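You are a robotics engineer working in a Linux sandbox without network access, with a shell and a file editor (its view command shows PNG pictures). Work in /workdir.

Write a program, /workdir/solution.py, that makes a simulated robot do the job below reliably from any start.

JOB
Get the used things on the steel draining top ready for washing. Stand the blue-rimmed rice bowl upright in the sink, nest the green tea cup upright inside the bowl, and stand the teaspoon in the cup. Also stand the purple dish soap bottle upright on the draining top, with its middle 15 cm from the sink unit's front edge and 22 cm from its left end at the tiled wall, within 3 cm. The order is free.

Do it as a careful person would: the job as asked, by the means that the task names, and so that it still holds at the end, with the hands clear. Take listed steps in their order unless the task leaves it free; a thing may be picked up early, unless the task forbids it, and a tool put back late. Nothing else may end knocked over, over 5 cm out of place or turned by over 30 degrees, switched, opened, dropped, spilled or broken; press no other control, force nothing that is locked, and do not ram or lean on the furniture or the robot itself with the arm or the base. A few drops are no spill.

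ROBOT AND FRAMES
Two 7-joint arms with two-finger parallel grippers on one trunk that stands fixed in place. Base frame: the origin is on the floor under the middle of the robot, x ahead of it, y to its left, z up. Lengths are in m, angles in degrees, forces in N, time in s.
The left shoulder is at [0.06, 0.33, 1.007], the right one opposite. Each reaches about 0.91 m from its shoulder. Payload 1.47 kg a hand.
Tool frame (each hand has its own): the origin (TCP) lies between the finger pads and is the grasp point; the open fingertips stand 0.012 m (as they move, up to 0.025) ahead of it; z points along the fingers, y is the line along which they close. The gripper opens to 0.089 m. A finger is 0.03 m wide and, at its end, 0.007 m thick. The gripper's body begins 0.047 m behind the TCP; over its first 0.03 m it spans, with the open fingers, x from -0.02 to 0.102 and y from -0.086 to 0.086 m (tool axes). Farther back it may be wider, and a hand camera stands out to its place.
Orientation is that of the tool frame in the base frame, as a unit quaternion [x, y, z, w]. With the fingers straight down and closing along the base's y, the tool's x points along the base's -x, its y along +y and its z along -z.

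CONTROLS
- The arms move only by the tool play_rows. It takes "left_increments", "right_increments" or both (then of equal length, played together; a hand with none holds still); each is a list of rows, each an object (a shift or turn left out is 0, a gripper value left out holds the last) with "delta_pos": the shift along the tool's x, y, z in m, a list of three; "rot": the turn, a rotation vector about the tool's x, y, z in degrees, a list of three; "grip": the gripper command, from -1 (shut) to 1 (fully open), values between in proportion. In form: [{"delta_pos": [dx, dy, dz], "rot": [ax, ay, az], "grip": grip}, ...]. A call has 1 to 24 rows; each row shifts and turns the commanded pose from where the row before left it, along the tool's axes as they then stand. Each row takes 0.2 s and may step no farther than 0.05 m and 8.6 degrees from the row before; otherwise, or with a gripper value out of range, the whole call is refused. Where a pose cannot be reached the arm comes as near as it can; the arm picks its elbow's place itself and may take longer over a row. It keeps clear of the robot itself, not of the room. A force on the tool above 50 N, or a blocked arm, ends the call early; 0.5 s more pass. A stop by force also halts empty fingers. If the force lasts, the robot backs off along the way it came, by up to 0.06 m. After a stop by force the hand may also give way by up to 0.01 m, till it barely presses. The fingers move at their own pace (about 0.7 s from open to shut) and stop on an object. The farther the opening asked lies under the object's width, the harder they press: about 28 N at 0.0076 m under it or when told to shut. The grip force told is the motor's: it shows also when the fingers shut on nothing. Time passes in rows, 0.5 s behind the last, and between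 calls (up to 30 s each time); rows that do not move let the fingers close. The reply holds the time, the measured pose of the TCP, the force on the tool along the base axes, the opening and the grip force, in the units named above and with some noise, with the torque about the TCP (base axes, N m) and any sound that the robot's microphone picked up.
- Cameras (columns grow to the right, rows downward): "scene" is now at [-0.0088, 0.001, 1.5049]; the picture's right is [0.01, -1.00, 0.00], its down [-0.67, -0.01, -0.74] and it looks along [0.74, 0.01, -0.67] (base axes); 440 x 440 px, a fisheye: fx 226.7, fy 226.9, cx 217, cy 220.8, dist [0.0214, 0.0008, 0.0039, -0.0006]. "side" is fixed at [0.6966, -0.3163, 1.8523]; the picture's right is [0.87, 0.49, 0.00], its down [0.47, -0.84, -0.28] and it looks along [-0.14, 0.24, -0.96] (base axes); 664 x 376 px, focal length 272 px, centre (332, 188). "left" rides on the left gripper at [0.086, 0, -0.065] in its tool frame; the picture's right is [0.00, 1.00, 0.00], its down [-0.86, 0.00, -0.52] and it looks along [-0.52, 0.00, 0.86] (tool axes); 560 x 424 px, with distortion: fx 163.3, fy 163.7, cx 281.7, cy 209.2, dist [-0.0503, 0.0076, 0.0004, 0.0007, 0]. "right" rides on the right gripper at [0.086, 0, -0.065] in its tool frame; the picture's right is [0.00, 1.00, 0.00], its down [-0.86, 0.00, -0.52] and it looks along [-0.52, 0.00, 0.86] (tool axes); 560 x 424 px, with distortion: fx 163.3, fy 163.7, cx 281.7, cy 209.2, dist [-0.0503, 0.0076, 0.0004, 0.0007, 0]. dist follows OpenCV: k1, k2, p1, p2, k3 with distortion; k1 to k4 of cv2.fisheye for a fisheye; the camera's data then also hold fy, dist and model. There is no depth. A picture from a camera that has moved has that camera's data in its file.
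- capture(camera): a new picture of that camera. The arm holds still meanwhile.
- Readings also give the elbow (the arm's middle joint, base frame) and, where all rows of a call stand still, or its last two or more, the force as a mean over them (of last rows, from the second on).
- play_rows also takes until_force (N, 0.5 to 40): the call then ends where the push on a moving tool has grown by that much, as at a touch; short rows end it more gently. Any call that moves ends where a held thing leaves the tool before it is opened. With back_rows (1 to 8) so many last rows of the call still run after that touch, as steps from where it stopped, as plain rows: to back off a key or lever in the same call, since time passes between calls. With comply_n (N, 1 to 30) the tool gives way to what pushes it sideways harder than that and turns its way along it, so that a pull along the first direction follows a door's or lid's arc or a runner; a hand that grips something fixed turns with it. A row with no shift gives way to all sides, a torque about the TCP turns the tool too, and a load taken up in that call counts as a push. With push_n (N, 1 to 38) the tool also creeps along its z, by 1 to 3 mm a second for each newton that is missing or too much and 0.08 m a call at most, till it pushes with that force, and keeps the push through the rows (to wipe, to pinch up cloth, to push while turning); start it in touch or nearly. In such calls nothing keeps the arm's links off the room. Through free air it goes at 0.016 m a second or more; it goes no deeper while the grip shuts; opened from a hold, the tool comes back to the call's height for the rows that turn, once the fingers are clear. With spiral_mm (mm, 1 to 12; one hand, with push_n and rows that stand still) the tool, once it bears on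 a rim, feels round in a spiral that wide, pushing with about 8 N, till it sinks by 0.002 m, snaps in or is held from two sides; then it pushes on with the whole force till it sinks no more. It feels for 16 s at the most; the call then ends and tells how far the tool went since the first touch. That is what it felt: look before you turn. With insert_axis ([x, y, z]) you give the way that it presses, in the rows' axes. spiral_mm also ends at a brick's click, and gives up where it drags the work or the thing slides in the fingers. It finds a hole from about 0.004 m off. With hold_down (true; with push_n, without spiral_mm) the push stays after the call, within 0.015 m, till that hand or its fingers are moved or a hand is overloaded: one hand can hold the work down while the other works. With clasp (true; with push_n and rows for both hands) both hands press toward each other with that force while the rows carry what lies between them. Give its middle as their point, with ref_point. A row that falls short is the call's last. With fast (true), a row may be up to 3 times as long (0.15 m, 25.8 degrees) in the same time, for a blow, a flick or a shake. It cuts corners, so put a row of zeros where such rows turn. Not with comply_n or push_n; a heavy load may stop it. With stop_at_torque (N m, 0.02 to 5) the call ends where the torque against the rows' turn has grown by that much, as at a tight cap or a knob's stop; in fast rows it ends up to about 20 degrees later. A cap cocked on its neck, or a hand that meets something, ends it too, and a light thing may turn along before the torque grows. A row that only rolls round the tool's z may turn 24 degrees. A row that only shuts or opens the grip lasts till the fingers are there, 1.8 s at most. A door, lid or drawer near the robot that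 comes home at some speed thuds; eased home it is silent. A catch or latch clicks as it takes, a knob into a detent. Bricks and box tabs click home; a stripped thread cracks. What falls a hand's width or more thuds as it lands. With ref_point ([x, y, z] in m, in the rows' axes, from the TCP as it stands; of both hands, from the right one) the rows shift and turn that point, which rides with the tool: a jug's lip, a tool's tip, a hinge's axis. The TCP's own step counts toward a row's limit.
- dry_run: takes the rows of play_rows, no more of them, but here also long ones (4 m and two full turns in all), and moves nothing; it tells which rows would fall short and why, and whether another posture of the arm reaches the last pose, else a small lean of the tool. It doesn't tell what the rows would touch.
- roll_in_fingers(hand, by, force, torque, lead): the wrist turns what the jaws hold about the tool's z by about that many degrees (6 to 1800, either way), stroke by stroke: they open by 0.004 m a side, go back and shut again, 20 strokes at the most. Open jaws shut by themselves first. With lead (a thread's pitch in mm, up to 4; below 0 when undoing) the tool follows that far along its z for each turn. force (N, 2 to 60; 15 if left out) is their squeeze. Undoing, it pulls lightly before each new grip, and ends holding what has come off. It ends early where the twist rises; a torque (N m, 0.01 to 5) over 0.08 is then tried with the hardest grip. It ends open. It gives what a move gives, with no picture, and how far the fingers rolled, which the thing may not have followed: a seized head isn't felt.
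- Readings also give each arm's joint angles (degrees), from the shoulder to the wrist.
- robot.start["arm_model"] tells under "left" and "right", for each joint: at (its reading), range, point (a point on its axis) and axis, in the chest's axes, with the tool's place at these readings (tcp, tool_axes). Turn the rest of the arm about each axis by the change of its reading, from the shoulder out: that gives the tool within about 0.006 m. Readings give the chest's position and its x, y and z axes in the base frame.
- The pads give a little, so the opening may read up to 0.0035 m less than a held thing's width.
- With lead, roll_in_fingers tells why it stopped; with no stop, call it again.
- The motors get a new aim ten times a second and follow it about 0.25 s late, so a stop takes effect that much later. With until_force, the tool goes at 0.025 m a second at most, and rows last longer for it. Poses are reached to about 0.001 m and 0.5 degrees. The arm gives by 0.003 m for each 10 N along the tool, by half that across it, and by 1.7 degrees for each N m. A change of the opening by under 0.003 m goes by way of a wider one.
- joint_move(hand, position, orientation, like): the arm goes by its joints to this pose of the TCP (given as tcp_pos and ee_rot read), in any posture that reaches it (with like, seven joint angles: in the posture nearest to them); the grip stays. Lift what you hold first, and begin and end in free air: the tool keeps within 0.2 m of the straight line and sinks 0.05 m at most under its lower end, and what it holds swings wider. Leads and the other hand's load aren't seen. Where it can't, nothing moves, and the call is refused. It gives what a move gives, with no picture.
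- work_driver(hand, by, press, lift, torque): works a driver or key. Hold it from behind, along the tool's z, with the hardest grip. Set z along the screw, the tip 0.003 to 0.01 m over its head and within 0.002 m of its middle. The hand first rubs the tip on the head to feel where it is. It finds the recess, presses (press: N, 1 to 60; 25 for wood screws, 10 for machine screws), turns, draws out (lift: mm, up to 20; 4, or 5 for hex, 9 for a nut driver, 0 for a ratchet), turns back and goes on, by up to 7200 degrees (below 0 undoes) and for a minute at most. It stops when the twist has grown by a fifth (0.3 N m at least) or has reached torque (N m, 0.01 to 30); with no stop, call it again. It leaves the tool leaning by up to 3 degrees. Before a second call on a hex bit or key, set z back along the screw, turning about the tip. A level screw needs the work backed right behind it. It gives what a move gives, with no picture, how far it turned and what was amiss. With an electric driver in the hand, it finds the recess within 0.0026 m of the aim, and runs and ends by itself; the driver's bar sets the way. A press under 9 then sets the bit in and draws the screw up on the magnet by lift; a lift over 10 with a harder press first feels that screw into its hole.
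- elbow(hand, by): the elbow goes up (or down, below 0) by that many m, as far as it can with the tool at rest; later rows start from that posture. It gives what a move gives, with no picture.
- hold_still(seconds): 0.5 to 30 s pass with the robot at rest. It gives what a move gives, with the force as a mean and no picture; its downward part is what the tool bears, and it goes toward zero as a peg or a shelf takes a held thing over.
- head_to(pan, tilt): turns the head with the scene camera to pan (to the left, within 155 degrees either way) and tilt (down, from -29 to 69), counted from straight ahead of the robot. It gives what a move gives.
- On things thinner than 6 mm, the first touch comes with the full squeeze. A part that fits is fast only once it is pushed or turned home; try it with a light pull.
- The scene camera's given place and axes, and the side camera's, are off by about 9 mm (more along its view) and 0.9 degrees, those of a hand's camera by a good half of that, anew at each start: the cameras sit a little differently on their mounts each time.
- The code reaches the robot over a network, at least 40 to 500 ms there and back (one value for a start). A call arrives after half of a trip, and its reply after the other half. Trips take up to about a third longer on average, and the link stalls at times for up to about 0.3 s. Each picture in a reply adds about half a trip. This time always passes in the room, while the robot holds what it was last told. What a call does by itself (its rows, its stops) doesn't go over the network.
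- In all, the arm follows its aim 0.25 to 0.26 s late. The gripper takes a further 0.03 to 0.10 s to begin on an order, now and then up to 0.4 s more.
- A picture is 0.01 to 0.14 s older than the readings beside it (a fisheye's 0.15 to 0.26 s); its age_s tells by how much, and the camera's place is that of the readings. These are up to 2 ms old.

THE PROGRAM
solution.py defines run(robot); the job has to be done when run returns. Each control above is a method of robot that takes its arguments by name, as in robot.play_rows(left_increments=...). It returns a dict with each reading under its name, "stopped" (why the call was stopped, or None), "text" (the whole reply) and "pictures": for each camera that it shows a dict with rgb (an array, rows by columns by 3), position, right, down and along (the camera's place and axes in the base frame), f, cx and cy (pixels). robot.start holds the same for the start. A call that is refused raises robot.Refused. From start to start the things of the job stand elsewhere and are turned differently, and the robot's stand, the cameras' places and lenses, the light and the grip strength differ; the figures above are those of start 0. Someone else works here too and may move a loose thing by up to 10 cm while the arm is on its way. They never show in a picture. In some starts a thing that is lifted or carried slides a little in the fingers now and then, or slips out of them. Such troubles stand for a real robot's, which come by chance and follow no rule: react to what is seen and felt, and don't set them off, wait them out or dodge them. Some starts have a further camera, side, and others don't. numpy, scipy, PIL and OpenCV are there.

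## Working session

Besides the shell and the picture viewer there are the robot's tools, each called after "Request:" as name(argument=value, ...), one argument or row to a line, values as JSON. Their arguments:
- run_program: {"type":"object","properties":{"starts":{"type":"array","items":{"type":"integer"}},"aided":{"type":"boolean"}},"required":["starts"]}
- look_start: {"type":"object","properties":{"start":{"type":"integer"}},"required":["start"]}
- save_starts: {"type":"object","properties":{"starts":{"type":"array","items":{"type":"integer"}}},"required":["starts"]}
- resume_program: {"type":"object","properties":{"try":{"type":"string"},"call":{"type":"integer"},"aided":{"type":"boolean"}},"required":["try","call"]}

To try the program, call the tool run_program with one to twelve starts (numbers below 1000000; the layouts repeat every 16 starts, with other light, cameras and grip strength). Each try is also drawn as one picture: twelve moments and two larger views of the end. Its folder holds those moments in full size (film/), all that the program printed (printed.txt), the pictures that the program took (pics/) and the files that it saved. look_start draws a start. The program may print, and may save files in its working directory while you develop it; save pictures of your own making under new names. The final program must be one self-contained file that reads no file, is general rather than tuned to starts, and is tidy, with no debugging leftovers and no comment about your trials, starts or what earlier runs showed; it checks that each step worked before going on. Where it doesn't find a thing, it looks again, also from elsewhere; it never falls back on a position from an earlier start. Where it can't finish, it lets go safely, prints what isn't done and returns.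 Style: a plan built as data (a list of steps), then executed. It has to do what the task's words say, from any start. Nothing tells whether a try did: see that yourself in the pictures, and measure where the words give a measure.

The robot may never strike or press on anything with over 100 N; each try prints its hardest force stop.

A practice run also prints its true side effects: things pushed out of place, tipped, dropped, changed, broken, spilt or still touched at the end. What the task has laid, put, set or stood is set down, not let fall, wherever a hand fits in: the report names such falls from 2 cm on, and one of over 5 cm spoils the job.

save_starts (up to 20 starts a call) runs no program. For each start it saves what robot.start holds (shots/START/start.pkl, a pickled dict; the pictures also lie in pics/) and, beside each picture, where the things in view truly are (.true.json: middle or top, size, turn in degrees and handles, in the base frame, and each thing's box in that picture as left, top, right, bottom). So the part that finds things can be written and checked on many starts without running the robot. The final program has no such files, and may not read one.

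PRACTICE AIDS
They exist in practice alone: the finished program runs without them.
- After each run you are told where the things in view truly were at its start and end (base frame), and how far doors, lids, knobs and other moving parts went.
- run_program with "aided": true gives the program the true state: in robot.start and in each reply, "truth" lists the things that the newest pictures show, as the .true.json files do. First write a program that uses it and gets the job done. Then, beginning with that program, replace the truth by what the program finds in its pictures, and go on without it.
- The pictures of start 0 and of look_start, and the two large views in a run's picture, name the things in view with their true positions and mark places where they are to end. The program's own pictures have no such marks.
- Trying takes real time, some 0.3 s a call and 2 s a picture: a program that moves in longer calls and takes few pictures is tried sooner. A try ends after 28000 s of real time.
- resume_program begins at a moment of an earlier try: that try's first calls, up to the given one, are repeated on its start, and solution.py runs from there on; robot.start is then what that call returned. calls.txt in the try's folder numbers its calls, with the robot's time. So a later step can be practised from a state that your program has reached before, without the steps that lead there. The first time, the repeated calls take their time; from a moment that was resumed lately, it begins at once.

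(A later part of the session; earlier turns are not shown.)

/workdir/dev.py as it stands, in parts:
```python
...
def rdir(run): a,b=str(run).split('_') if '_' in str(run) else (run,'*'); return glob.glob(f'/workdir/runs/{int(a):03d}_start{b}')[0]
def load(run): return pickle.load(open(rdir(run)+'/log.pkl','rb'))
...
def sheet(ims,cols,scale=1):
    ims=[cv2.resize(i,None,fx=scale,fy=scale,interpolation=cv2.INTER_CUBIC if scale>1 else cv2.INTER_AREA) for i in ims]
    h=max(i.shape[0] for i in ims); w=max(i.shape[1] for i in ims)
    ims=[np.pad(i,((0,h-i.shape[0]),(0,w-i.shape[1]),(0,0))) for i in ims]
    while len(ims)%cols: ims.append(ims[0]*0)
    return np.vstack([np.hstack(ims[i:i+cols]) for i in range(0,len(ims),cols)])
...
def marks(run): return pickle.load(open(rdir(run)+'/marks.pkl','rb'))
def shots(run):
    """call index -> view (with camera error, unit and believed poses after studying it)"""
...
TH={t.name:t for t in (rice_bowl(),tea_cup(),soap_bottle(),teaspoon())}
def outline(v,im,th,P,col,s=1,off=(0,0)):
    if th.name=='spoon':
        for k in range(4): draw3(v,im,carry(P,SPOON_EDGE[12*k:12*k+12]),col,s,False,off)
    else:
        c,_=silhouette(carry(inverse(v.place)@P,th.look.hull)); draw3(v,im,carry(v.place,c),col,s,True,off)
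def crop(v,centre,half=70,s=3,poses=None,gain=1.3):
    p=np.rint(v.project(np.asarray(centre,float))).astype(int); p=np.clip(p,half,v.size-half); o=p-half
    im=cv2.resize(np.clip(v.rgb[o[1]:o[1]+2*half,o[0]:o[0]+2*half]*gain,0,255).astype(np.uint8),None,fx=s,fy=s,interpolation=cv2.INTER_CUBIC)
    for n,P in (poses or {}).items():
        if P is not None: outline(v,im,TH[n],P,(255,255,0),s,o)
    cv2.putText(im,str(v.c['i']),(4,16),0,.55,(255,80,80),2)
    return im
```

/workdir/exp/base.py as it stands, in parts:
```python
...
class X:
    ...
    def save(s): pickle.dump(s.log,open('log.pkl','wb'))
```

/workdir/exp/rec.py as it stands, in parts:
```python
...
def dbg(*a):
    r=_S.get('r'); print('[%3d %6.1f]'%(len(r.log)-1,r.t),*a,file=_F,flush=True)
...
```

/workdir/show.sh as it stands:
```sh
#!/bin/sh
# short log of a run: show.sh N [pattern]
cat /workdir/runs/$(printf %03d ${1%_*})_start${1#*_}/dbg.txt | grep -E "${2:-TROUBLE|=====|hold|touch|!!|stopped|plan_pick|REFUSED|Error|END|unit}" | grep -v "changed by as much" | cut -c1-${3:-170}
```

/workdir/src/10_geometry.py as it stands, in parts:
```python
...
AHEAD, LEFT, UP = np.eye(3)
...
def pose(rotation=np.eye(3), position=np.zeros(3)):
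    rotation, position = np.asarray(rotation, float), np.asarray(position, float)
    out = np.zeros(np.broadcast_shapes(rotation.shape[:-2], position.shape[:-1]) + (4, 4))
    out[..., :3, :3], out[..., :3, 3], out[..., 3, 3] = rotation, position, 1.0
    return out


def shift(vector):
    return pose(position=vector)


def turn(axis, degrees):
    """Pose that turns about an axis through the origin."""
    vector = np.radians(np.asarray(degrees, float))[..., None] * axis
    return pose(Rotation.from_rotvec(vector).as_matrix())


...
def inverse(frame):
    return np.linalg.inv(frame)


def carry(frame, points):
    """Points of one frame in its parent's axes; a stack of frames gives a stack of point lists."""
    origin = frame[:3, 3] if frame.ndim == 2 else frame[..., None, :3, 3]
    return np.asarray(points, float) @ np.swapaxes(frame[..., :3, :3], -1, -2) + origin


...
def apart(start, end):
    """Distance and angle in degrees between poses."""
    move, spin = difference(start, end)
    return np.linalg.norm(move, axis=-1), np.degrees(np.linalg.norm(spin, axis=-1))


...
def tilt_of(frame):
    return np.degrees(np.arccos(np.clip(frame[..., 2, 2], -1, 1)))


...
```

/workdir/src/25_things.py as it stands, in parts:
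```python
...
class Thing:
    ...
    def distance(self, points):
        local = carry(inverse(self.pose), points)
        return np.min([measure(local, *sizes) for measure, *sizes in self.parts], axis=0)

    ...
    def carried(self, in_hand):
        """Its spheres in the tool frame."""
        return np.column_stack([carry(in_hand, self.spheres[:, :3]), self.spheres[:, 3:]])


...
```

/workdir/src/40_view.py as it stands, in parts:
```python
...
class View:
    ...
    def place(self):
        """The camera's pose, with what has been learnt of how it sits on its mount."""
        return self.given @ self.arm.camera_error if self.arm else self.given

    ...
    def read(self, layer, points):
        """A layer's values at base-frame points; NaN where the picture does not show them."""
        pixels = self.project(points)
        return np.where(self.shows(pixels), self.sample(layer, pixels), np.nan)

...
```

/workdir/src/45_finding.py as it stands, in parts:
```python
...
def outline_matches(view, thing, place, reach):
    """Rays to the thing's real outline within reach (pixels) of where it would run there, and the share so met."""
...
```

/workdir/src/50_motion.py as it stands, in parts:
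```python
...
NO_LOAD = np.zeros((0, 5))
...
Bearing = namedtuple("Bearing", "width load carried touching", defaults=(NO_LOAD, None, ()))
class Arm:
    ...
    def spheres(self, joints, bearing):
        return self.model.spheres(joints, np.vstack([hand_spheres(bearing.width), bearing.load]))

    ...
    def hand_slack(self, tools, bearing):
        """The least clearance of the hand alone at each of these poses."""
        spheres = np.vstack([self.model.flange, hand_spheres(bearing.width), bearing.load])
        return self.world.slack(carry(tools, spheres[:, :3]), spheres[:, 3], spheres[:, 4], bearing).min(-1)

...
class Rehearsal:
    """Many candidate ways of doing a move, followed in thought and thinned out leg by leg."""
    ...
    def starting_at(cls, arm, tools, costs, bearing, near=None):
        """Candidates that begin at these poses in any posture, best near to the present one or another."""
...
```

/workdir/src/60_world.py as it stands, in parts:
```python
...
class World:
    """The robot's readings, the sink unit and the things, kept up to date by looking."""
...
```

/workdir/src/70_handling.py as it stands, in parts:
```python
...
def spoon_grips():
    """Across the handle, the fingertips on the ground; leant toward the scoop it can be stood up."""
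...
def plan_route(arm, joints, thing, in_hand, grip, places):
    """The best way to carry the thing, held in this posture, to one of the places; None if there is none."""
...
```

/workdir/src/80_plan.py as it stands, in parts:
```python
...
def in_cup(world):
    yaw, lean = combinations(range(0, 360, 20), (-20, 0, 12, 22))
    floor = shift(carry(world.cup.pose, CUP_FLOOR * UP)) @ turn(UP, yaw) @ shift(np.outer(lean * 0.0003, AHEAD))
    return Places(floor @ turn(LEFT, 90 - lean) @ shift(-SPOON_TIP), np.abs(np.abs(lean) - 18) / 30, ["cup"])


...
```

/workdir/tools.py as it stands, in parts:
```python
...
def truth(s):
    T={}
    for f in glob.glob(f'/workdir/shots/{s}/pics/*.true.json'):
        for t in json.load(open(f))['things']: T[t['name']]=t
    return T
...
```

```bash
cd /workdir && cat > /tmp/v1.py <<'E'
exec(open('/workdir/dev.py').read())
S=shots('8_3')
ims=[]
for i in (81,86,95,99,106,114,118,211):
    v=S[i]; t=v.truth.get('teaspoon'); c=t['centre'] if t and i!=211 else v.poses['cup'][:3,3]+[0,0,.06]
    ims.append(crop(v,c,80,2,{'spoon':v.poses['spoon']} if i in (86,211) else None))
    print(i,t and (t['centre'],t['yaw']), v.place[:3,3])
save(sheet(ims,4))
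E
python /tmp/v1.py
```

```text
81 ([0.42, 0.449, 0.802], 178.0) [0.4209 0.3944 1.026 ]
86 ([0.42, 0.449, 0.802], 178.0) [0.4731 0.4131 0.9892]
95 ([0.425, 0.457, 0.802], 165.0) [0.4482 0.4048 1.026 ]
99 ([0.425, 0.457, 0.802], 165.0) [0.5158 0.2801 0.9271]
106 ([0.425, 0.457, 0.802], 165.0) [0.476  0.4132 0.9899]
114 ([0.425, 0.457, 0.802], 165.0) [0.4202 0.2091 0.9552]
118 ([0.425, 0.457, 0.802], 165.0) [0.5867 0.3499 0.9267]
211 ([0.425, 0.457, 0.802], 165.0) [0.4633 0.0858 0.9236]Traceback (most recent call last):
  File "/tmp/v1.py", line 8, in <module>
    save(sheet(ims,4))
    ~~~~^^^^^^^^^^^^^^
TypeError: save() missing 1 required positional argument: 'im'
```

View /workdir/pics/t.png

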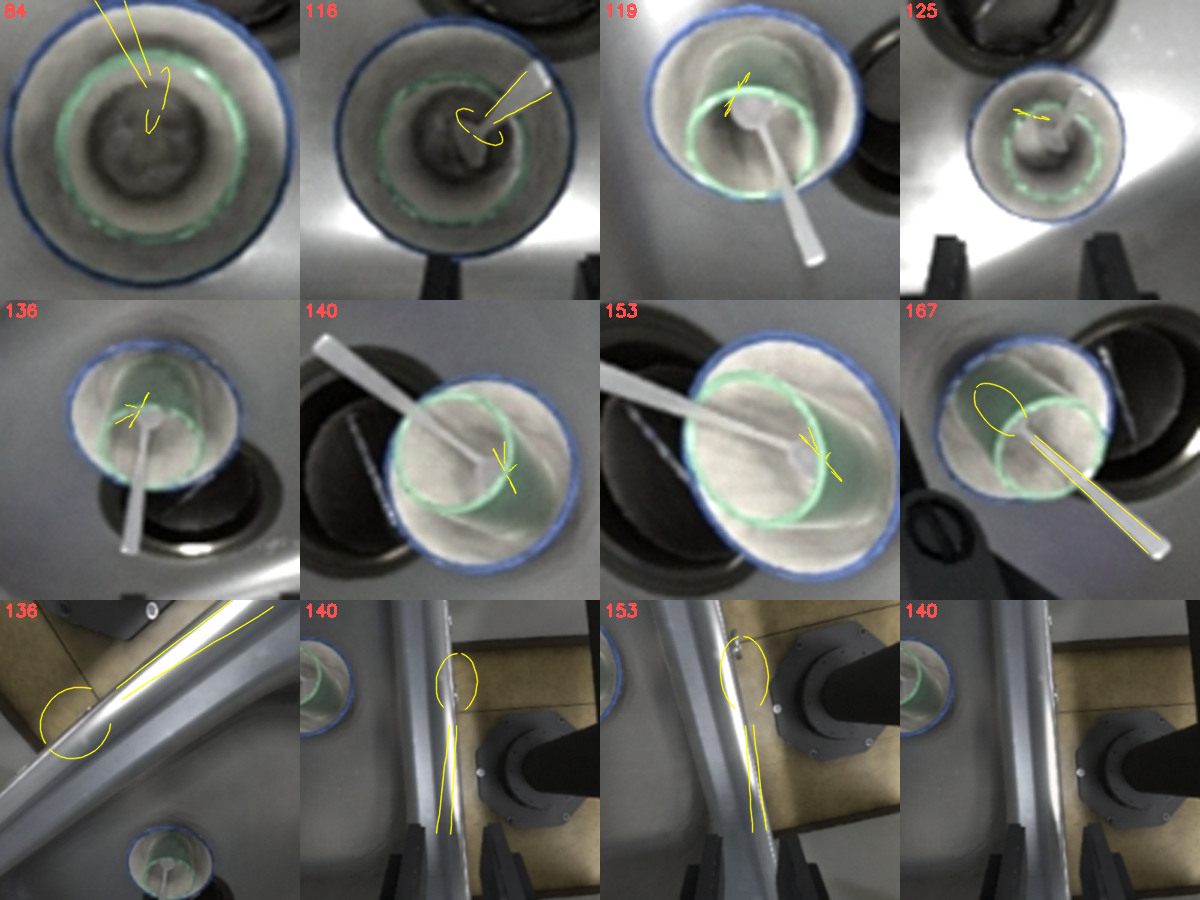

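```bash
cd /workdir && cat tools.py | head -40; sed -i "s/^save(sheet(ims,4))/save('t',sheet(ims,4))/" /tmp/v1.py; python /tmp/v1.py >/dev/null; ls -la pics/t*
```

```text
import json,glob,pickle,numpy as np
def truth(s):
    T={}
    for f in glob.glob(f'/workdir/shots/{s}/pics/*.true.json'):
        for t in json.load(open(f))['things']: T[t['name']]=t
    return T
def start(s): return pickle.load(open(f'/workdir/shots/{s}/start.pkl','rb'))
import cv2
from scipy.spatial.transform import Rotation as Rot
np.set_printoptions(precision=4,suppress=True,linewidth=200)
def camR(p):
    R=np.array([p['right'],p['down'],p['along']],float).T
    U,_,V=np.linalg.svd(R); return U@V
def project(p,P):
    Q=(np.asarray(P,float)-np.array(p['position']))@camR(p)
    x,y,z=Q[...,0],Q[...,1],Q[...,2]
    d=p.get('dist'); fy=p.get('fy',p['f'])
    if p.get('model')=='fisheye':
        r=np.hypot(x,y)+1e-12; t=np.arctan2(r,z); td=t*(1+d[0]*t**2+d[1]*t**4+d[2]*t**6+d[3]*t**8)
        u,v=x/r*td,y/r*td
    else:
        z=np.maximum(z,1e-4); u,v=x/z,y/z
        if d is not None:
            r2=u*u+v*v; k=1+d[0]*r2+d[1]*r2**2+d[4]*r2**3
            u,v=u*k+2*d[2]*u*v+d[3]*(r2+2*u*u), v*k+d[2]*(r2+2*v*v)+2*d[3]*u*v
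    return np.stack([p['f']*u+p['cx'],fy*v+p['cy']],-1)
def rectify(p,x0,x1,y0,y1,z,res):
    xs=np.arange(x1,x0,-res); ys=np.arange(y1,y0,-res)
    X,Y=np.meshgrid(xs,ys,indexing='ij')
    uv=project(p,np.stack([X,Y,np.full_like(X,z)],-1)).astype(np.float32)
    return cv2.remap(p['rgb'],uv[...,0],uv[...,1],cv2.INTER_CUBIC)
def grid(im,x1,y1,res,step=0.1):
    im=im.copy(); H,W=im.shape[:2]
    for x in np.arange(np.floor(x1/step)*step,x1-H*res,-step):
        r=int(round((x1-x)/res)); im[r,::4]=(255,255,0); cv2.putText(im,f'{x:.2f}',(0,r-2),0,0.4,(255,255,0),1)
    for y in np.arange(np.floor(y1/step)*step,y1-W*res,-step):
        c=int(round((y1-y)/res)); im[::4,c]=(255,255,0); cv2.putText(im,f'{y:.2f}',(c+2,12),0,0.4,(255,255,0),1)
    return im
def save(n,im): cv2.imwrite(f'/workdir/pics/{n}.png',im[:,:,::-1] if im.ndim==3 else im)
-rw-r--r-- 1 agent agent 906368 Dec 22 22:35 pics/t.png
-rw-r--r-- 1 agent agent 115739 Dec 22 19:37 pics/t1.png
```

View /workdir/pics/t.png

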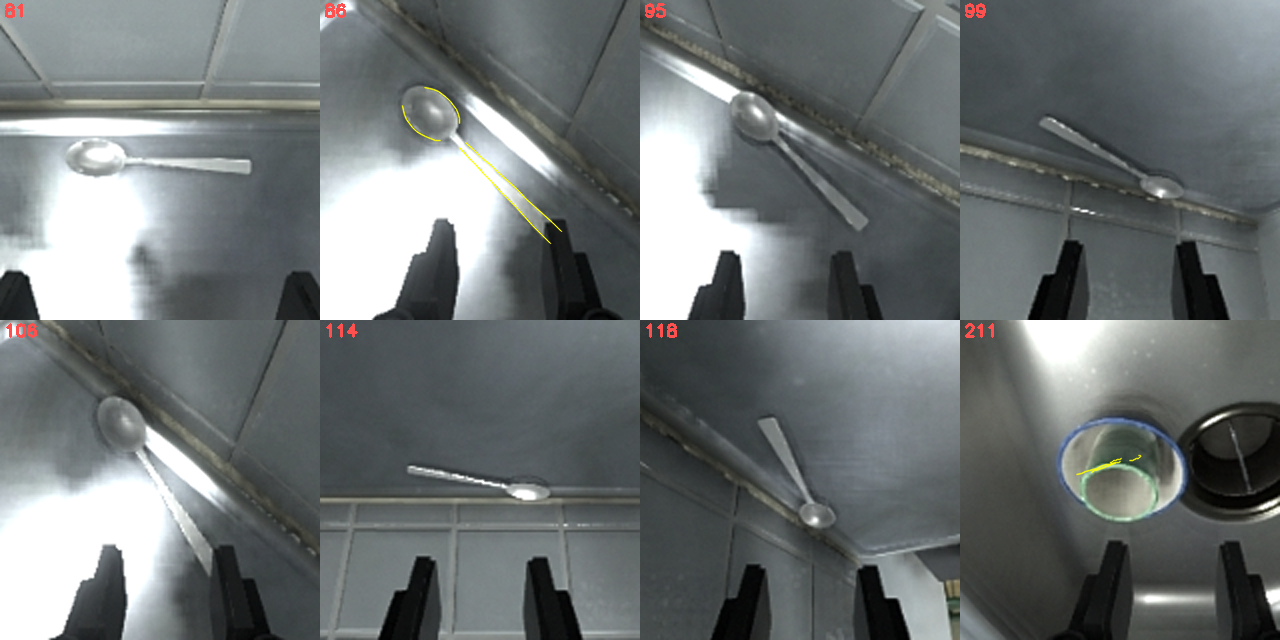

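```bash
cd /workdir && for s in 0 2 4; do echo "#### $s"; ./show.sh 8_$s "spoon|TROUBLE|feel|width" 170 | awk '/nest the cup/{f=1} {print}' | sed -n '/plan_pick left spoon/,$p' | head -48; done
```

```text
#### 0
[ 83  164.1] plan_pick left spoon 0.8s None
[ 83  164.1] plan_pick left spoon 10.8s ('cost 1.60', '[0.4308, 0.4424, 0.8306] h-143 t159', [-47.0, -29.0, 42.0, 157.0, 5.0, 32.0, -153.0])
[ 84  182.5] width [0.024] -> 0.0235 0.1 [1.0, -0.5, 0.1]
[ 89  191.5] study spoon True 0.4s
[ 89  191.5]       spoon [0.4096, 0.4296, 0.8] h-139 t0 d3.6 err [1.6, 1.6, 1.0] true yaw -140.0 tilt 3
[ 89  191.5] pick_up TROUBLE Trouble no clear way to the spoon
[ 89  191.5] plan_pick left spoon 0.9s None
[ 89  191.5] plan_pick left spoon 5.2s ('cost 1.60', '[0.4312, 0.4436, 0.8306] h-141 t159', [-56.0, -33.0, 51.0, 156.0, 15.0, 33.0, -159.0])
[ 90  199.1] width [0.024] -> 0.0235 0.1 [0.1, -0.3, 0.8]
[ 93  201.3] study spoon True 0.4s
[ 93  201.3]       spoon [0.4096, 0.4296, 0.8] h-139 t0 d3.5 err [1.6, 1.6, 1.0] true yaw -140.0 tilt 3
[ 95  206.9] feel False left [-0.9, 1.0, -0.3] [-1.0, -0.1, -0.3]
[ 96  208.9] feel True left [-1.0, 0.7, -4.0] [-0.1, -0.3, 0.2]
[ 97  210.4] width [0.012, 0.0] -> 0.009 27.4 [-0.6, 0.8, 0.3]
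[100  212.6]       spoon [0.4108, 0.4293, 0.8117] h-141 t0 dinf err [2.8, 2.3, 0.7] true yaw -141.0 tilt 3
[100  212.6] hold spoon 0.88 open 0.009 in grip [0.9, -0.8, 0.3] [0.2, -0.2, 2.1]
[100  212.6] set_down TROUBLE NoRoute no clear way to carry the spoon
[103  216.0]       spoon [0.4115, 0.43, 0.8227] h-141 t1 dinf err [3.5, 2.0, -0.3] true yaw -141.0 tilt 3
[103  216.0] hold spoon 0.85 open 0.009 in grip [0.6, -0.8, 0.4] [0.3, -1.2, 2.2]
[110  237.7]       spoon [0.4911, 0.2496, 0.8443] h89 t1 dinf err [-0.9, -3.4, 2.3] true yaw 91.0 tilt 4
[110  237.7] hold spoon 0.77 open 0.009 in grip [-0.5, -2.1, -1.7] [0.3, -2.2, 2.3]
[112  242.2] feel False left [0.7, -0.3, -0.1] [0.1, 0.4, -0.6]
[114  243.4]       spoon [0.493, 0.2483, 0.8149] h89 t0 dinf err [-1.0, -4.6, 0.9] true yaw 91.0 tilt 5
[114  243.4] hold spoon 0.91 open 0.009 in grip [0.1, -2.0, -1.4] [0.3, -2.2, 2.3]
[116  248.0] feel True left [0.7, -0.7, -8.9] [-0.2, 0.8, 0.4]
[117  249.5] width [0.017, 0.024] -> 0.0245 0.1 [0.2, 0.2, 0.4]
[121  254.6] study spoon False 5.2s
[121  254.6]       spoon [0.4929, 0.249, 0.8008] h89 t0 dinf err [-1.1, -3.9, 1.8] true yaw 91.0 tilt 3
[125  265.6] study spoon True 0.3s
[125  265.6]       spoon [0.4934, 0.2515, 0.8] h91 t0 d4.9 err [-0.6, -1.5, 1.0] true yaw 91.0 tilt 3
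[125  265.6] plan_pick left spoon 5.1s ('cost 0.08', '[0.4943, 0.2171, 0.8291] h91 t150', [8.0, 16.0, 25.0, 112.0, -32.0, 75.0, 139.0])
[126  272.1] width [0.024] -> 0.0245 0.1 [0.5, -0.4, 0.1]
[131  280.3] study spoon True 0.4s
[131  280.3]       spoon [0.4944, 0.2516, 0.8] h91 t0 d3.7 err [0.4, -1.4, 1.0] true yaw 91.0 tilt 3
[133  285.9] feel False left [0.6, 0.3, 0.3] [0.0, 0.4, 0.6]
[134  288.1] feel True left [-0.1, 0.4, -4.1] [-0.8, -0.5, 0.7]
[135  289.5] width [0.012, 0.0] -> 0.0096 28.5 [-0.3, -1.0, -0.1]
[138  291.7]       spoon [0.4947, 0.2515, 0.8116] h92 t2 dinf err [-0.4, -1.5, 0.6] true yaw 91.0 tilt 3
[138  291.7] hold spoon 0.96 open 0.0096 in grip [-0.4, -0.5, 0.3] [2.1, -0.5, -0.5]
[138  291.7] set_down TROUBLE NoRoute no clear way to carry the spoon
[141  295.9]       spoon [0.495, 0.2512, 0.823] h92 t2 dinf err [-0.1, -1.8, 1.0] true yaw 91.0 tilt 3
[141  295.9] hold spoon 0.94 open 0.0096 in grip [-0.6, -0.5, 0.2] [2.0, -1.0, -0.6]
[146  301.7]       spoon [0.4928, 0.2486, 0.8435] h89 t1 dinf err [-1.2, -2.4, 0.5] true yaw 90.0 tilt 3
[146  301.7] hold spoon 0.86 open 0.0096 in grip [-0.2, -2.5, -0.3] [3.1, -1.0, 0.7]
[148  306.6] feel False left [0.2, -0.2, 0.2] [-0.1, -0.8, -0.5]
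[150  307.7]       spoon [0.4941, 0.2489, 0.814] h90 t1 dinf err [0.1, -1.1, -0.0] true yaw 91.0 tilt 4
[150  307.7] hold spoon 0.94 open 0.0096 in grip [-0.8, -1.6, 0.6] [3.6, -1.0, -0.2]
[152  312.8] feel True left [0.1, 0.2, -7.9] [0.0, 0.5, 0.1]
#### 2
[ 88  149.2] plan_pick left spoon 3.9s ('cost 0.37', '[0.5685, 0.2883, 0.8275] h-3 t168', [22.0, 3.0, -17.0, 130.0, 1.0, 35.0, 1.0])
[ 89  154.9] width [0.024] -> 0.0241 0.0 [-0.1, -0.7, 0.7]
[ 92  158.5] study spoon True 5.3s
[ 92  158.5]       spoon [0.5775, 0.2878, 0.8] h-3 t0 d3.5 err [-0.5, 0.8, 1.0] true yaw -3.0 tilt 3
[ 94  168.6] feel False left [0.3, 0.3, -0.0] [-0.2, 0.7, 0.5]
[ 95  170.4] feel True left [0.4, -0.5, -4.1] [0.2, 0.4, 0.3]
[ 96  171.7] width [0.012, 0.0] -> 0.0089 27.9 [0.7, -0.9, -0.2]
[ 99  173.7]       spoon [0.5756, 0.2879, 0.8115] h-2 t1 dinf err [-2.4, -0.0, 0.5] true yaw -4.0 tilt 3
[ 99  173.7] hold spoon 0.90 open 0.0089 in grip [1.1, 0.3, 0.7] [0.6, 0.5, -0.4]
[ 99  173.7] set_down TROUBLE NoRoute no clear way to carry the spoon
[102  177.1]       spoon [0.5752, 0.2875, 0.8236] h-2 t1 dinf err [-2.8, -0.4, 0.6] true yaw -4.0 tilt 3
[102  177.1] hold spoon 0.84 open 0.0089 in grip [1.1, 0.3, 0.7] [0.6, 0.5, -0.4]
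[107  189.3]       spoon [0.5432, 0.2507, 0.8423] h89 t2 dinf err [0.2, -2.2, -0.7] true yaw 89.0 tilt 2
[107  189.3] hold spoon 0.74 open 0.0089 in grip [0.1, -0.4, 1.5] [1.0, -1.5, 0.2]
[109  193.4] feel False left [0.6, 0.9, -0.2] [-0.4, 0.7, -1.1]
[111  194.4]       spoon [0.5447, 0.2494, 0.8156] h90 t2 dinf err [0.6, -2.7, -0.4] true yaw 90.0 tilt 4
[111  194.4] hold spoon 0.73 open 0.0089 in grip [0.9, -0.6, 1.7] [3.2, -0.5, -0.3]
[113  199.5] feel True left [-0.1, 0.4, -7.1] [-1.2, 0.2, 0.2]
[114  200.9] width [0.0169, 0.024] -> 0.0244 0.1 [0.3, 0.0, 1.1]
[118  204.6] study spoon True 0.5s
[118  204.6]       spoon [0.5441, 0.2519, 0.8] h89 t0 d4.2 err [0.1, -1.1, 1.0] true yaw 89.0 tilt 3
[118  204.6] plan_pick left spoon 3.3s ('cost 0.08', '[0.544, 0.2174, 0.8291] h89 t150', [7.0, 24.0, 24.0, 102.0, -36.0, 77.0, 136.0])
[119  209.3] width [0.024] -> 0.0244 0.2 [0.5, 0.4, -0.5]
[122  211.6] study spoon True 0.5s
[122  211.6]       spoon [0.5441, 0.2514, 0.8] h90 t0 d3.6 err [0.1, -1.6, 1.0] true yaw 89.0 tilt 3
[124  216.9] feel False left [-0.8, 0.3, -0.0] [0.6, 0.0, 0.0]
[125  218.9] feel True left [-0.3, 0.3, -4.1] [1.2, 1.0, 0.5]
[126  220.7] width [0.012, 0.0] -> 0.0094 28.0 [0.0, -0.1, 0.0]
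[129  222.7]       spoon [0.5444, 0.2506, 0.812] h91 t2 dinf err [-0.7, -2.5, 1.0] true yaw 90.0 tilt 3
[129  222.7] hold spoon 0.92 open 0.0094 in grip [1.1, -0.6, 1.1] [2.1, 1.5, -0.5]
[129  222.7] set_down TROUBLE NoRoute no clear way to carry the spoon
[132  225.8]       spoon [0.5451, 0.2497, 0.8233] h91 t3 dinf err [0.0, -3.5, 0.3] true yaw 90.0 tilt 3
[132  225.8] hold spoon 0.92 open 0.0094 in grip [2.7, 0.2, 2.5] [1.0, 3.0, -0.5]
[137  231.2]       spoon [0.5446, 0.2508, 0.8414] h90 t1 dinf err [0.6, -3.2, 0.4] true yaw 89.0 tilt 1
[137  231.2] hold spoon 0.85 open 0.0094 in grip [2.7, -0.7, 2.5] [2.1, 3.0, -0.5]
[139  235.3] feel False left [0.6, -0.0, -0.8] [0.1, 0.2, -0.5]
[141  236.4]       spoon [0.5439, 0.251, 0.8163] h90 t0 dinf err [-0.1, -3.0, 0.3] true yaw 89.0 tilt 2
[141  236.4] hold spoon 0.89 open 0.0094 in grip [2.7, -0.7, 2.5] [2.1, 3.0, -0.5]
[143  241.3] feel True left [-0.3, 0.1, -5.8] [0.7, -0.3, 0.4]
[144  242.7] width [0.0174, 0.024] -> 0.0243 0.2 [-0.6, 0.1, 1.4]
[148  246.2] study spoon True 0.6s
[148  246.2]       spoon [0.5448, 0.2529, 0.8] h90 t0 d4.2 err [-0.2, -1.1, 1.0] true yaw 90.0 tilt 3
[148  246.2] plan_pick left spoon 3.7s ('cost 0.08', '[0.5449, 0.2235, 0.8285] h90 t160', [9.0, 17.0, 15.0, 109.0, -25.0, 66.0, 126.0])
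[149  251.4] width [0.024] -> 0.0243 0.0 [0.6, 0.3, -0.4]
[152  253.4] study spoon True 0.4s
[152  253.4]       spoon [0.5448, 0.2534, 0.8] h90 t0 d3.5 err [-0.2, -0.6, 1.0] true yaw 90.0 tilt 3
[154  258.7] feel False left [-0.3, -0.3, -0.7] [0.2, 0.4, 0.4]
[155  260.4] feel True left [-0.6, -0.1, -4.3] [0.3, 1.0, 0.5]
#### 4
[ 94  168.8] plan_pick left spoon 1.9s None
[ 94  168.8] plan_pick left spoon 5.4s ('cost 0.95', '[0.6199, 0.2595, 0.8285] h0 t160', [9.0, 7.0, -1.0, 128.0, -6.0, 25.0, 14.0])
[ 95  182.0] width [0.024] -> 0.0242 0.1 [0.3, 0.3, 0.0]
[ 98  185.4] study spoon False 5.3s
[ 98  185.4] pick_up TROUBLE Trouble the spoon is not to be seen where it was
[101  194.7] study spoon True 4.7s
[101  194.7]       spoon [0.5948, 0.2602, 0.8] h-178 t0 d4.4 err [0.8, -0.8, 1.0] true yaw -179.0 tilt 3
[101  194.7] plan_pick left spoon 2.0s None
[101  194.7] plan_pick left spoon 4.2s ('cost 0.95', '[0.6204, 0.2608, 0.8285] h1 t160', [11.0, 8.0, -4.0, 128.0, -6.0, 25.0, 15.0])
[102  206.6] width [0.024] -> 0.0242 0.0 [-0.5, 0.3, -0.6]
[105  210.1] study spoon False 5.5s
[105  210.1] pick_up TROUBLE Trouble the spoon is not to be seen where it was
[108  219.6] study spoon True 4.5s
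[108  219.6]       spoon [0.5949, 0.2597, 0.8] h-178 t0 d4.4 err [0.9, -1.3, 1.0] true yaw -179.0 tilt 3
[108  219.6] plan_pick left spoon 1.8s None
[108  219.6] plan_pick left spoon 5.2s ('cost 0.95', '[0.6204, 0.2603, 0.8285] h1 t160', [17.0, 8.0, -9.0, 128.0, -5.0, 25.0, 13.0])
[109  232.1] width [0.024] -> 0.0242 0.1 [0.8, 0.4, -0.1]
[112  235.6] study spoon False 5.1s
[112  235.6] pick_up TROUBLE Trouble the spoon is not to be seen where it was
[115  244.6] study spoon True 5.2s
[115  244.6]       spoon [0.5953, 0.2603, 0.8] h-178 t0 d4.4 err [1.3, -0.7, 1.0] true yaw -179.0 tilt 3
[115  244.6] plan_pick left spoon 2.2s None
[115  244.6] plan_pick left spoon 4.4s ('cost 0.95', '[0.6209, 0.2608, 0.8285] h1 t160', [10.0, 8.0, -2.0, 128.0, -7.0, 25.0, 15.0])
[116  257.4] width [0.024] -> 0.0242 0.1 [0.4, 0.0, -0.4]
[119  260.9] study spoon False 4.7s
[119  260.9] pick_up TROUBLE Trouble the spoon is not to be seen where it was
[122  268.8] study spoon True 4.7s
[122  268.8]       spoon [0.5933, 0.2602, 0.8] h-179 t0 d4.4 err [-0.7, -0.8, 1.0] true yaw -179.0 tilt 3
[122  268.8] plan_pick left spoon 2.0s None
[122  268.8] plan_pick left spoon 4.4s ('cost 0.95', '[0.6189, 0.2605, 0.8285] h0 t160', [-3.0, 7.0, 11.0, 128.0, -10.0, 25.0, 16.0])
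[123  281.0] width [0.024] -> 0.0242 0.0 [-0.6, -0.2, 0.6]
[127  285.1] study spoon False 5.0s
[127  285.1] pick_up TROUBLE Trouble the spoon is not to be seen where it was
[131  296.8] study spoon True 4.8s
[131  296.8]       spoon [0.5949, 0.2597, 0.8] h-179 t0 d4.4 err [0.9, -1.3, 1.0] true yaw -179.0 tilt 3
[131  296.8] plan_pick left spoon 2.0s None
[131  296.8] plan_pick left spoon 5.4s ('cost 0.95', '[0.6204, 0.26, 0.8285] h0 t160', [17.0, 8.0, -9.0, 128.0, -4.0, 25.0, 12.0])
[132  310.1] width [0.024] -> 0.0242 0.1 [-0.3, 0.6, 0.6]
[135  313.5] study spoon False 4.9s
[135  313.5] pick_up TROUBLE Trouble the spoon is not to be seen where it was
[138  322.4] study spoon True 4.4s
[138  322.4]       spoon [0.5948, 0.2602, 0.8] h-178 t0 d4.4 err [0.8, -0.8, 1.0] true yaw -179.0 tilt 3
[138  322.4] ===== stand the spoon in the cup False
[145  344.0] width [0.044] -> 0.0437 0.1 [-0.5, -0.5, -0.2]
[150  353.0] feel False left [-0.1, 0.6, 0.1] [-0.4, 0.1, -0.4]
[153  356.8] width [0.03, 0.0] -> 0.0283 27.6 [-1.1, 0.3, 0.2]
[164  376.5] feel False left [-0.0, 1.1, 0.0] [0.9, 0.3, -2.8]
[168  381.5] feel True left [0.8, 1.0, -8.1] [0.3, 1.0, -2.3]
```

```bash
cd /workdir && cat runs/008_start3/printed.txt | tail -12; python - <<'E'
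exec(open('/workdir/dev.py').read())
L=load('8_3')
for i in range(256,263):
    n,k,o=L[i]
    print(i,n,o.get('t'),o.get('right_tcp_pos'),o.get('right_opening'),o.get('right_grasp_force'),o.get('right_contact_force'),o.get('right_wrist_torque'))
    if n=='play_rows': print('   ',[(np.round(r.get('delta_pos',[0]),4).tolist(),np.round(r.get('rot',[0]),1).tolist()) for r in k['right_increments']][:5])
print(L[261][2]['text'])
E
```

```text
stand the spoon in the cup: the spoon is not to be seen where it was
stand the spoon in the cup: the spoon is not to be seen where it was
stand the spoon in the cup: the spoon is not to be seen where it was
stand the spoon in the cup: the spoon is not to be seen where it was
stand the spoon in the cup: the spoon is not to be seen where it was
stand the soap on the draining top: the bottle is not where it was
stand the soap on the draining top: the bottle is not where it was
stand the soap on the draining top: the right arm did not arrive: stopped in row 2 (right hand): the held thing left the tool; the commanded pose is now the measured one
stand the soap on the draining top: no clear way to take the bottle
stand the soap on the draining top: no clear way to take the bottle
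stand the soap on the draining top: no clear way to take the bottle
Not done: stand the soap on the draining top
256 play_rows 550.1 [0.5242, -0.4572, 0.9765] 0.0278 20.5 [0.2, 0.1, -0.9] [0.0, 0.0, 0.02]
    [([0], [0]), ([0], [0])]
257 play_rows 551.2 [0.5241, -0.4577, 0.9884] 0.0278 20.9 [-0.7, 0.1, -3.8] [0.06, 0.0, -0.01]
    [([0.0052, -0.0, -0.003], [0.0, 0.0, 0.0]), ([0.0052, -0.0, -0.003], [0.0, 0.0, 0.0])]
258 hold_still 552.3 [0.5241, -0.4576, 0.9884] 0.0278 20.9 [-0.1, 1.3, -3.1] [0.06, 0.0, 0.01]
259 capture None None None None None None
260 play_rows 554.8 [0.5246, -0.4326, 1.0094] 0.0127 2.4 [0.1, -1.0, -0.1] [-0.02, -0.01, -0.01]
    [([0.0024, 0.0005, -0.0159], [-0.1, -0.1, 0.1]), ([0.0024, 0.0005, -0.0159], [-0.1, -0.1, 0.1])]
261 play_rows 555.9 [0.524, -0.4312, 1.0086] 0.0 16.3 [0.9, 0.9, -0.2] [0.02, -0.01, 0.0]
    [([-0.0015, 0.0007, -0.0026], [0.4, -0.0, -0.2]), ([-0.0045, 0.002, -0.0077], [1.3, -0.0, -0.7]), ([-0.0073, 0.0029, -0.0124], [2.0, -0.0, -1.1]), ([-0.0096, 0.003, -0.0165], [2.7, -0.0, -1.5]), ([-0.0115, 0.0023, -0.0197], [3.2, -0.0, -1.8])]
262 play_rows 557.3 [0.5237, -0.432, 1.0081] 0.044 0.0 [0.6, 0.3, 0.2] [0.02, -0.02, -0.03]
    [([0], [0]), ([0], [0])]
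t: 555.9
left_tcp_pos: [0.1999, 0.2993, 1.2397]
left_ee_rot: [0.867, 0.498, 0.0, -0.001]
left_contact_force: [0.2, -0.1, 0.7]
left_wrist_torque: [0.01, -0.01, -0.04]
left_opening: 0.0341
left_grasp_force: 0.1
left_joint angles: [-5.5, -48.8, 5.2, 106.5, 4.6, 122.2, 60.1]
left_elbow: [-0.1238, 0.3091, 1.2375]
right_tcp_pos: [0.524, -0.4312, 1.0086]
right_ee_rot: [-0.602, 0.623, -0.349, -0.358]
right_contact_force: [0.9, 0.9, -0.2]
right_wrist_torque: [0.02, -0.01, 0.0]
right_opening: 0.0
right_grasp_force: 16.3
right_joint angles: [9.9, 7.1, 3.0, 115.8, -57.5, 85.0, 125.6]
right_elbow: [0.1475, -0.3136, 1.292]
right joints allow a turn about the tool's z of: [50.0, -300.0]
chest position: [-0.0001, 0.0004, 1.007]
chest axes: [[1.0, 0.0, 0.0001], [0.0, 1.0, -0.0002], [-0.0001, 0.0002, 1.0]]
head pan, tilt: [-11.6, 68.8]
heard: thud
stopped in row 2 (right hand): the held thing left the tool; the commanded pose is now the measured one
```

```bash
cd /workdir && cat > exp/replay.py <<'E'
exec(open('/workdir/dev.py').read())
def world_at(run,i):
    L=load(run)
    class R:
        class Refused(Exception): pass
        start=L[0][2]
    w=World(R())
    for n,k,o in L[1:i+1]: w.readings.update(o)
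    m=[m for m in marks(run) if m[0]<=i][-1]
    w.unit=m[1]; w.surveyed=True
    for n,t in w.things.items(): t.pose=m[2][n]
    for n,a in w.arms.items(): a.camera_error=m[3][n]; a.aim=a.tool
    return w
E
cat > /tmp/d3.py <<'E'
exec(open('/workdir/exp/replay.py').read())
w=world_at('8_2',129); a=w.arms['left']; th=w.spoon
ih=inverse(a.tool)@th.pose; a.held=th; a.in_hand=ih
g=min(spoon_grips(),key=lambda g:apart(g.in_hand,ih)[0]+apart(g.in_hand,ih)[1]/500)
P=in_cup(w)
for name,in_hand in (('nominal',g.in_hand),('seen',ih)):
    holding = Bearing(g.width, th.carried(in_hand), th)
    setting, leaving = holding._replace(touching=P.touching), Bearing(g.open, NO_LOAD, th, P.touching)
    downs=P.poses@inverse(in_hand)
    s1,s2=a.hand_slack(downs,setting),a.hand_slack(downs,leaving)
    ok=np.minimum(s1,s2)>0
    print(name,'roomy',ok.sum(),'of',len(ok)); print((s1.reshape(18,4).T*1000).round(0)); print((s2.reshape(18,4).T*1000).round(0))
    r=Rehearsal.starting_at(a,downs[ok],P.costs[ok],setting,a.joints); print('reach',sorted(set(np.flatnonzero(ok)[r.index].tolist())))
    _leg=Rehearsal.leg
    def leg(s,t,b):
        n=len(s.index); o=_leg(s,t,b); print('   leg',n,'->',len(o.index)); return o
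    Rehearsal.leg=leg
    print(plan_route(a,a.joints,th,in_hand,g,P) is not None); Rehearsal.leg=_leg
E
python /tmp/d3.py
```

```text
nominal roomy 0 of 72
[[-81. -63. -53. -86. -87. -87. -87. -75. -68. -72. -68. -75. -85. -12. -12. -12. -14. -63.]
 [ -5.  -6.  -7.  -7.  -8.  -8. -15. -32. -47. -55. -47. -32.  -9.  -7.  -7.  -8.  -7. -22.]
 [-37.  -5.  -5.  -7.  -8.  -8.  -8. -11. -31. -38. -31. -11.  -7.  -8.  -8.  -7. -28. -78.]
 [-39.  -5.  -6.  -8.  -6.  -6.  -8.  -6. -14. -20. -14.  -7.  -8.  -8.  -8.  -8. -31. -66.]]
[[-81. -63. -53. -86. -87. -87. -87. -75. -68. -72. -68. -75. -85. -12. -12. -12. -14. -63.]
 [ -1.  19.  19.   7.  -4.  -5. -15. -32. -47. -55. -47. -32.  -9.  -2.  -2.   4.   0. -22.]
 [-37.  16.  20.  21.  23.  23.  19. -11. -31. -38. -31. -11.   7.   4.   4.   7. -28. -78.]
 [-39.   8.  18.  21.  26.  26.  21.   3. -14. -20. -14.   3.  16.  16.  16.  16. -31. -66.]]
reach []
False
seen roomy 0 of 72
[[-84. -69. -55. -93. -93. -93. -93. -76. -69. -72. -67. -79. -84. -15. -15. -15. -15. -64.]
 [ -5.  -6.  -7.  -7. -11. -11. -18. -37. -46. -56. -50. -37. -17.  -7.  -7.  -8.  -7. -14.]
 [-41.  -5.  -5.  -7.  -8.  -8.  -8.  -9. -31. -39. -34. -15.  -7.  -8.  -8.  -7. -19. -70.]
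 [-48.  -5.  -6.  -8.  -6.  -6.  -8.  -6. -15. -22. -18.  -7.  -8.  -8.  -8.  -8. -26. -69.]]
[[-84. -69. -55. -93. -93. -93. -93. -76. -69. -72. -67. -79. -84. -15. -15. -15. -15. -64.]
 [  2.  17.  14.   1. -11. -11. -18. -37. -46. -56. -50. -37. -17.  -3.  -3.   2.  -0. -14.]
 [-41.  13.  19.  20.  22.  22.  20.  -9. -31. -39. -34. -15.   6.   1.   1.   4. -19. -70.]
 [-48.   2.  18.  21.  25.  25.  21.   5. -15. -22. -18.  -2.  15.  13.  13.  14. -26. -69.]]
reach []
False
```

```bash
cd /workdir && cat >> /tmp/d3.py <<'E'
print(w.cup.pose[:3,3],tilt_of(w.cup.pose),w.bowl.pose[:3,3],tilt_of(w.bowl.pose))
k=4*3+2; pts=carry(P.poses[k],th.spheres[:,:3]); print(w.cup.distance(pts)-th.spheres[:,3]); print(w.bowl.distance(pts)-th.spheres[:,3])
for i in (88,92,99,118,122,129):
    m=[m for m in marks('8_2') if m[0]<=i][-1]; print(i,m[2]['cup'][:3,3],m[2]['bowl'][:3,3])
E
python /tmp/d3.py | tail -12
```

```text
 [-48.   2.  18.  21.  25.  25.  21.   5. -15. -22. -18.  -2.  15.  13.  13.  14. -26. -69.]]
reach []
False
[ 0.5663 -0.0621  0.64  ] 0.0 [ 0.5665 -0.1003  0.64  ] 0.0
[0.0479 0.0385 0.0295 0.0212 0.0146 0.0117 0.0131 0.0146 0.0161 0.0116 0.0116 0.0064 0.0064 0.0175 0.0005]
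[ 0.0739  0.0648  0.0559  0.0473  0.039   0.0314  0.0251  0.0196  0.0139  0.0035 -0.0045 -0.0034 -0.0018  0.0063 -0.0015]
88 [ 0.5664 -0.0978  0.648 ] [ 0.5665 -0.1003  0.64  ]
92 [ 0.5664 -0.0978  0.648 ] [ 0.5665 -0.1003  0.64  ]
99 [ 0.5728 -0.0533  0.64  ] [ 0.5665 -0.1003  0.64  ]
118 [ 0.5692 -0.093   0.648 ] [ 0.5665 -0.1003  0.64  ]
122 [ 0.5663 -0.0621  0.64  ] [ 0.5665 -0.1003  0.64  ]
129 [ 0.5663 -0.0621  0.64  ] [ 0.5665 -0.1003  0.64  ]
```

```bash
cd /workdir && grep -h -B3 -A3 REFUSED runs/008_start*/dbg.txt | cut -c1-300; python - <<'E'
exec(open('/workdir/dev.py').read())
for s in (0,2,3,4):
    L=load('8_%d'%s)
    import re
    if 'REFUSED' in open(rdir('8_%d'%s)+'/dbg.txt').read():
        for i in range(len(L)-4,len(L)):
            n,k,o=L[i]; print(s,i,n,{a:np.round(b,2).tolist() if a!='hand' else b for a,b in k.items() if 'incr' not in a and a!='camera'},o.get('right_joint angles'),o.get('right_tcp_pos'))
print(json.dumps(L[0][2]['arm_model']['right'])[:600])
E
tail -3 runs/008_start*/calls.txt | cut -c1-300
```

```text
[220  434.1] study bottle True 1.0s
[220  434.1]       bottle [0.4952, 0.2708, 0.8] h-95 t0 d4.6 err [-0.8, -0.2, 0.5] true yaw 83.0 tilt 0
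[220  434.1] ===== stand the soap on the draining top True
[220  434.1] REFUSED joint_move it found no way there; nothing moved
[220  434.1] Traceback (most recent call last):
  File "solution.py", line 1709, in run
    try: _run(r)
0 217 play_rows {} [39.0, 21.5, 29.7, 102.5, -89.8, 42.9, 102.4] [0.4302, 0.2465, 1.0121]
0 218 joint_move {'hand': 'right', 'position': [0.43, 0.23, 1.01], 'like': [34.27, 21.28, 30.78, 96.75, -44.45, 41.25, 58.64], 'orientation': [0.92, 0.25, 0.29, -0.08]} [35.2, 21.2, 29.8, 96.7, -44.4, 41.2, 58.7] [0.4271, 0.2319, 1.0098]
0 219 hold_still {'seconds': 0.5} [35.2, 21.2, 29.8, 96.7, -44.5, 41.2, 58.9] [0.4271, 0.2319, 1.0097]
0 220 capture {} None None
{"at": [40.8, 1.5, 3.98, 81.42, -0.11, 97.08, -135.21], "range": [[-175.0, 175.0], [-116.0, 118.0], [-175.0, 175.0], [-3.0, 181.0], [-175.0, 175.0], [-95.0, 178.0], [-175.0, 175.0]], "point": [[0.06, -0.33, 0.0], [0.06, -0.33, 0.0], [0.0658, -0.325, 0.2929], [0.103, -0.288, 0.2915], [0.3376, -0.0555, 0.4107], [0.3376, -0.0555, 0.4107], [0.3916, -0.0019, 0.3137]], "axis": [[0.0, 0.0, 1.0], [-0.6535, 0.757, 0.0], [0.0198, 0.0171, 0.9997], [-0.7045, 0.7097, 0.0018], [0.7045, 0.6989, 0.1233], [-0.7043, 0.7099, -0.0001], [0.0001, 0.0, -1.0]], "slides": [false, false, false, false, false, false, faltail: option used in invalid context -- 3
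```

```bash
cd /workdir && cat > /tmp/v2.py <<'E'
exec(open('/workdir/dev.py').read())
S=shots('8_3')
ims=[]
th=TH['bottle']
for i in (229,237,241,255,259,267):
    v=S[i]; t=v.truth.get('dish soap bottle')
    im=np.clip(v.rgb*1.2,0,255).astype(np.uint8).copy()
    outline(v,im,th,v.poses['bottle'],(255,255,0))
    if i<259:
        P=shift([t['centre'][0],t['centre'][1],.8])@turn(UP,t['yaw']); outline(v,im,th,P,(0,255,0))
        print(i,[round(outline_matches(v,th,Q,g)[1],2) for Q in (P,v.poses['bottle']) for g in (1,2.5)])
    ims.append(im[20:400,60:500])
save('t',sheet(ims,3))
E
python /tmp/v2.py
```

```text
229 [np.float64(0.66), np.float64(0.9), np.float64(0.81), np.float64(0.88)]
237 [np.float64(0.85), np.float64(0.99), np.float64(0.9), np.float64(0.99)]
241 [np.float64(0.46), np.float64(0.9), np.float64(0.92), np.float64(0.94)]
255 [np.float64(0.63), np.float64(0.65), np.float64(0.57), np.float64(0.67)]
```

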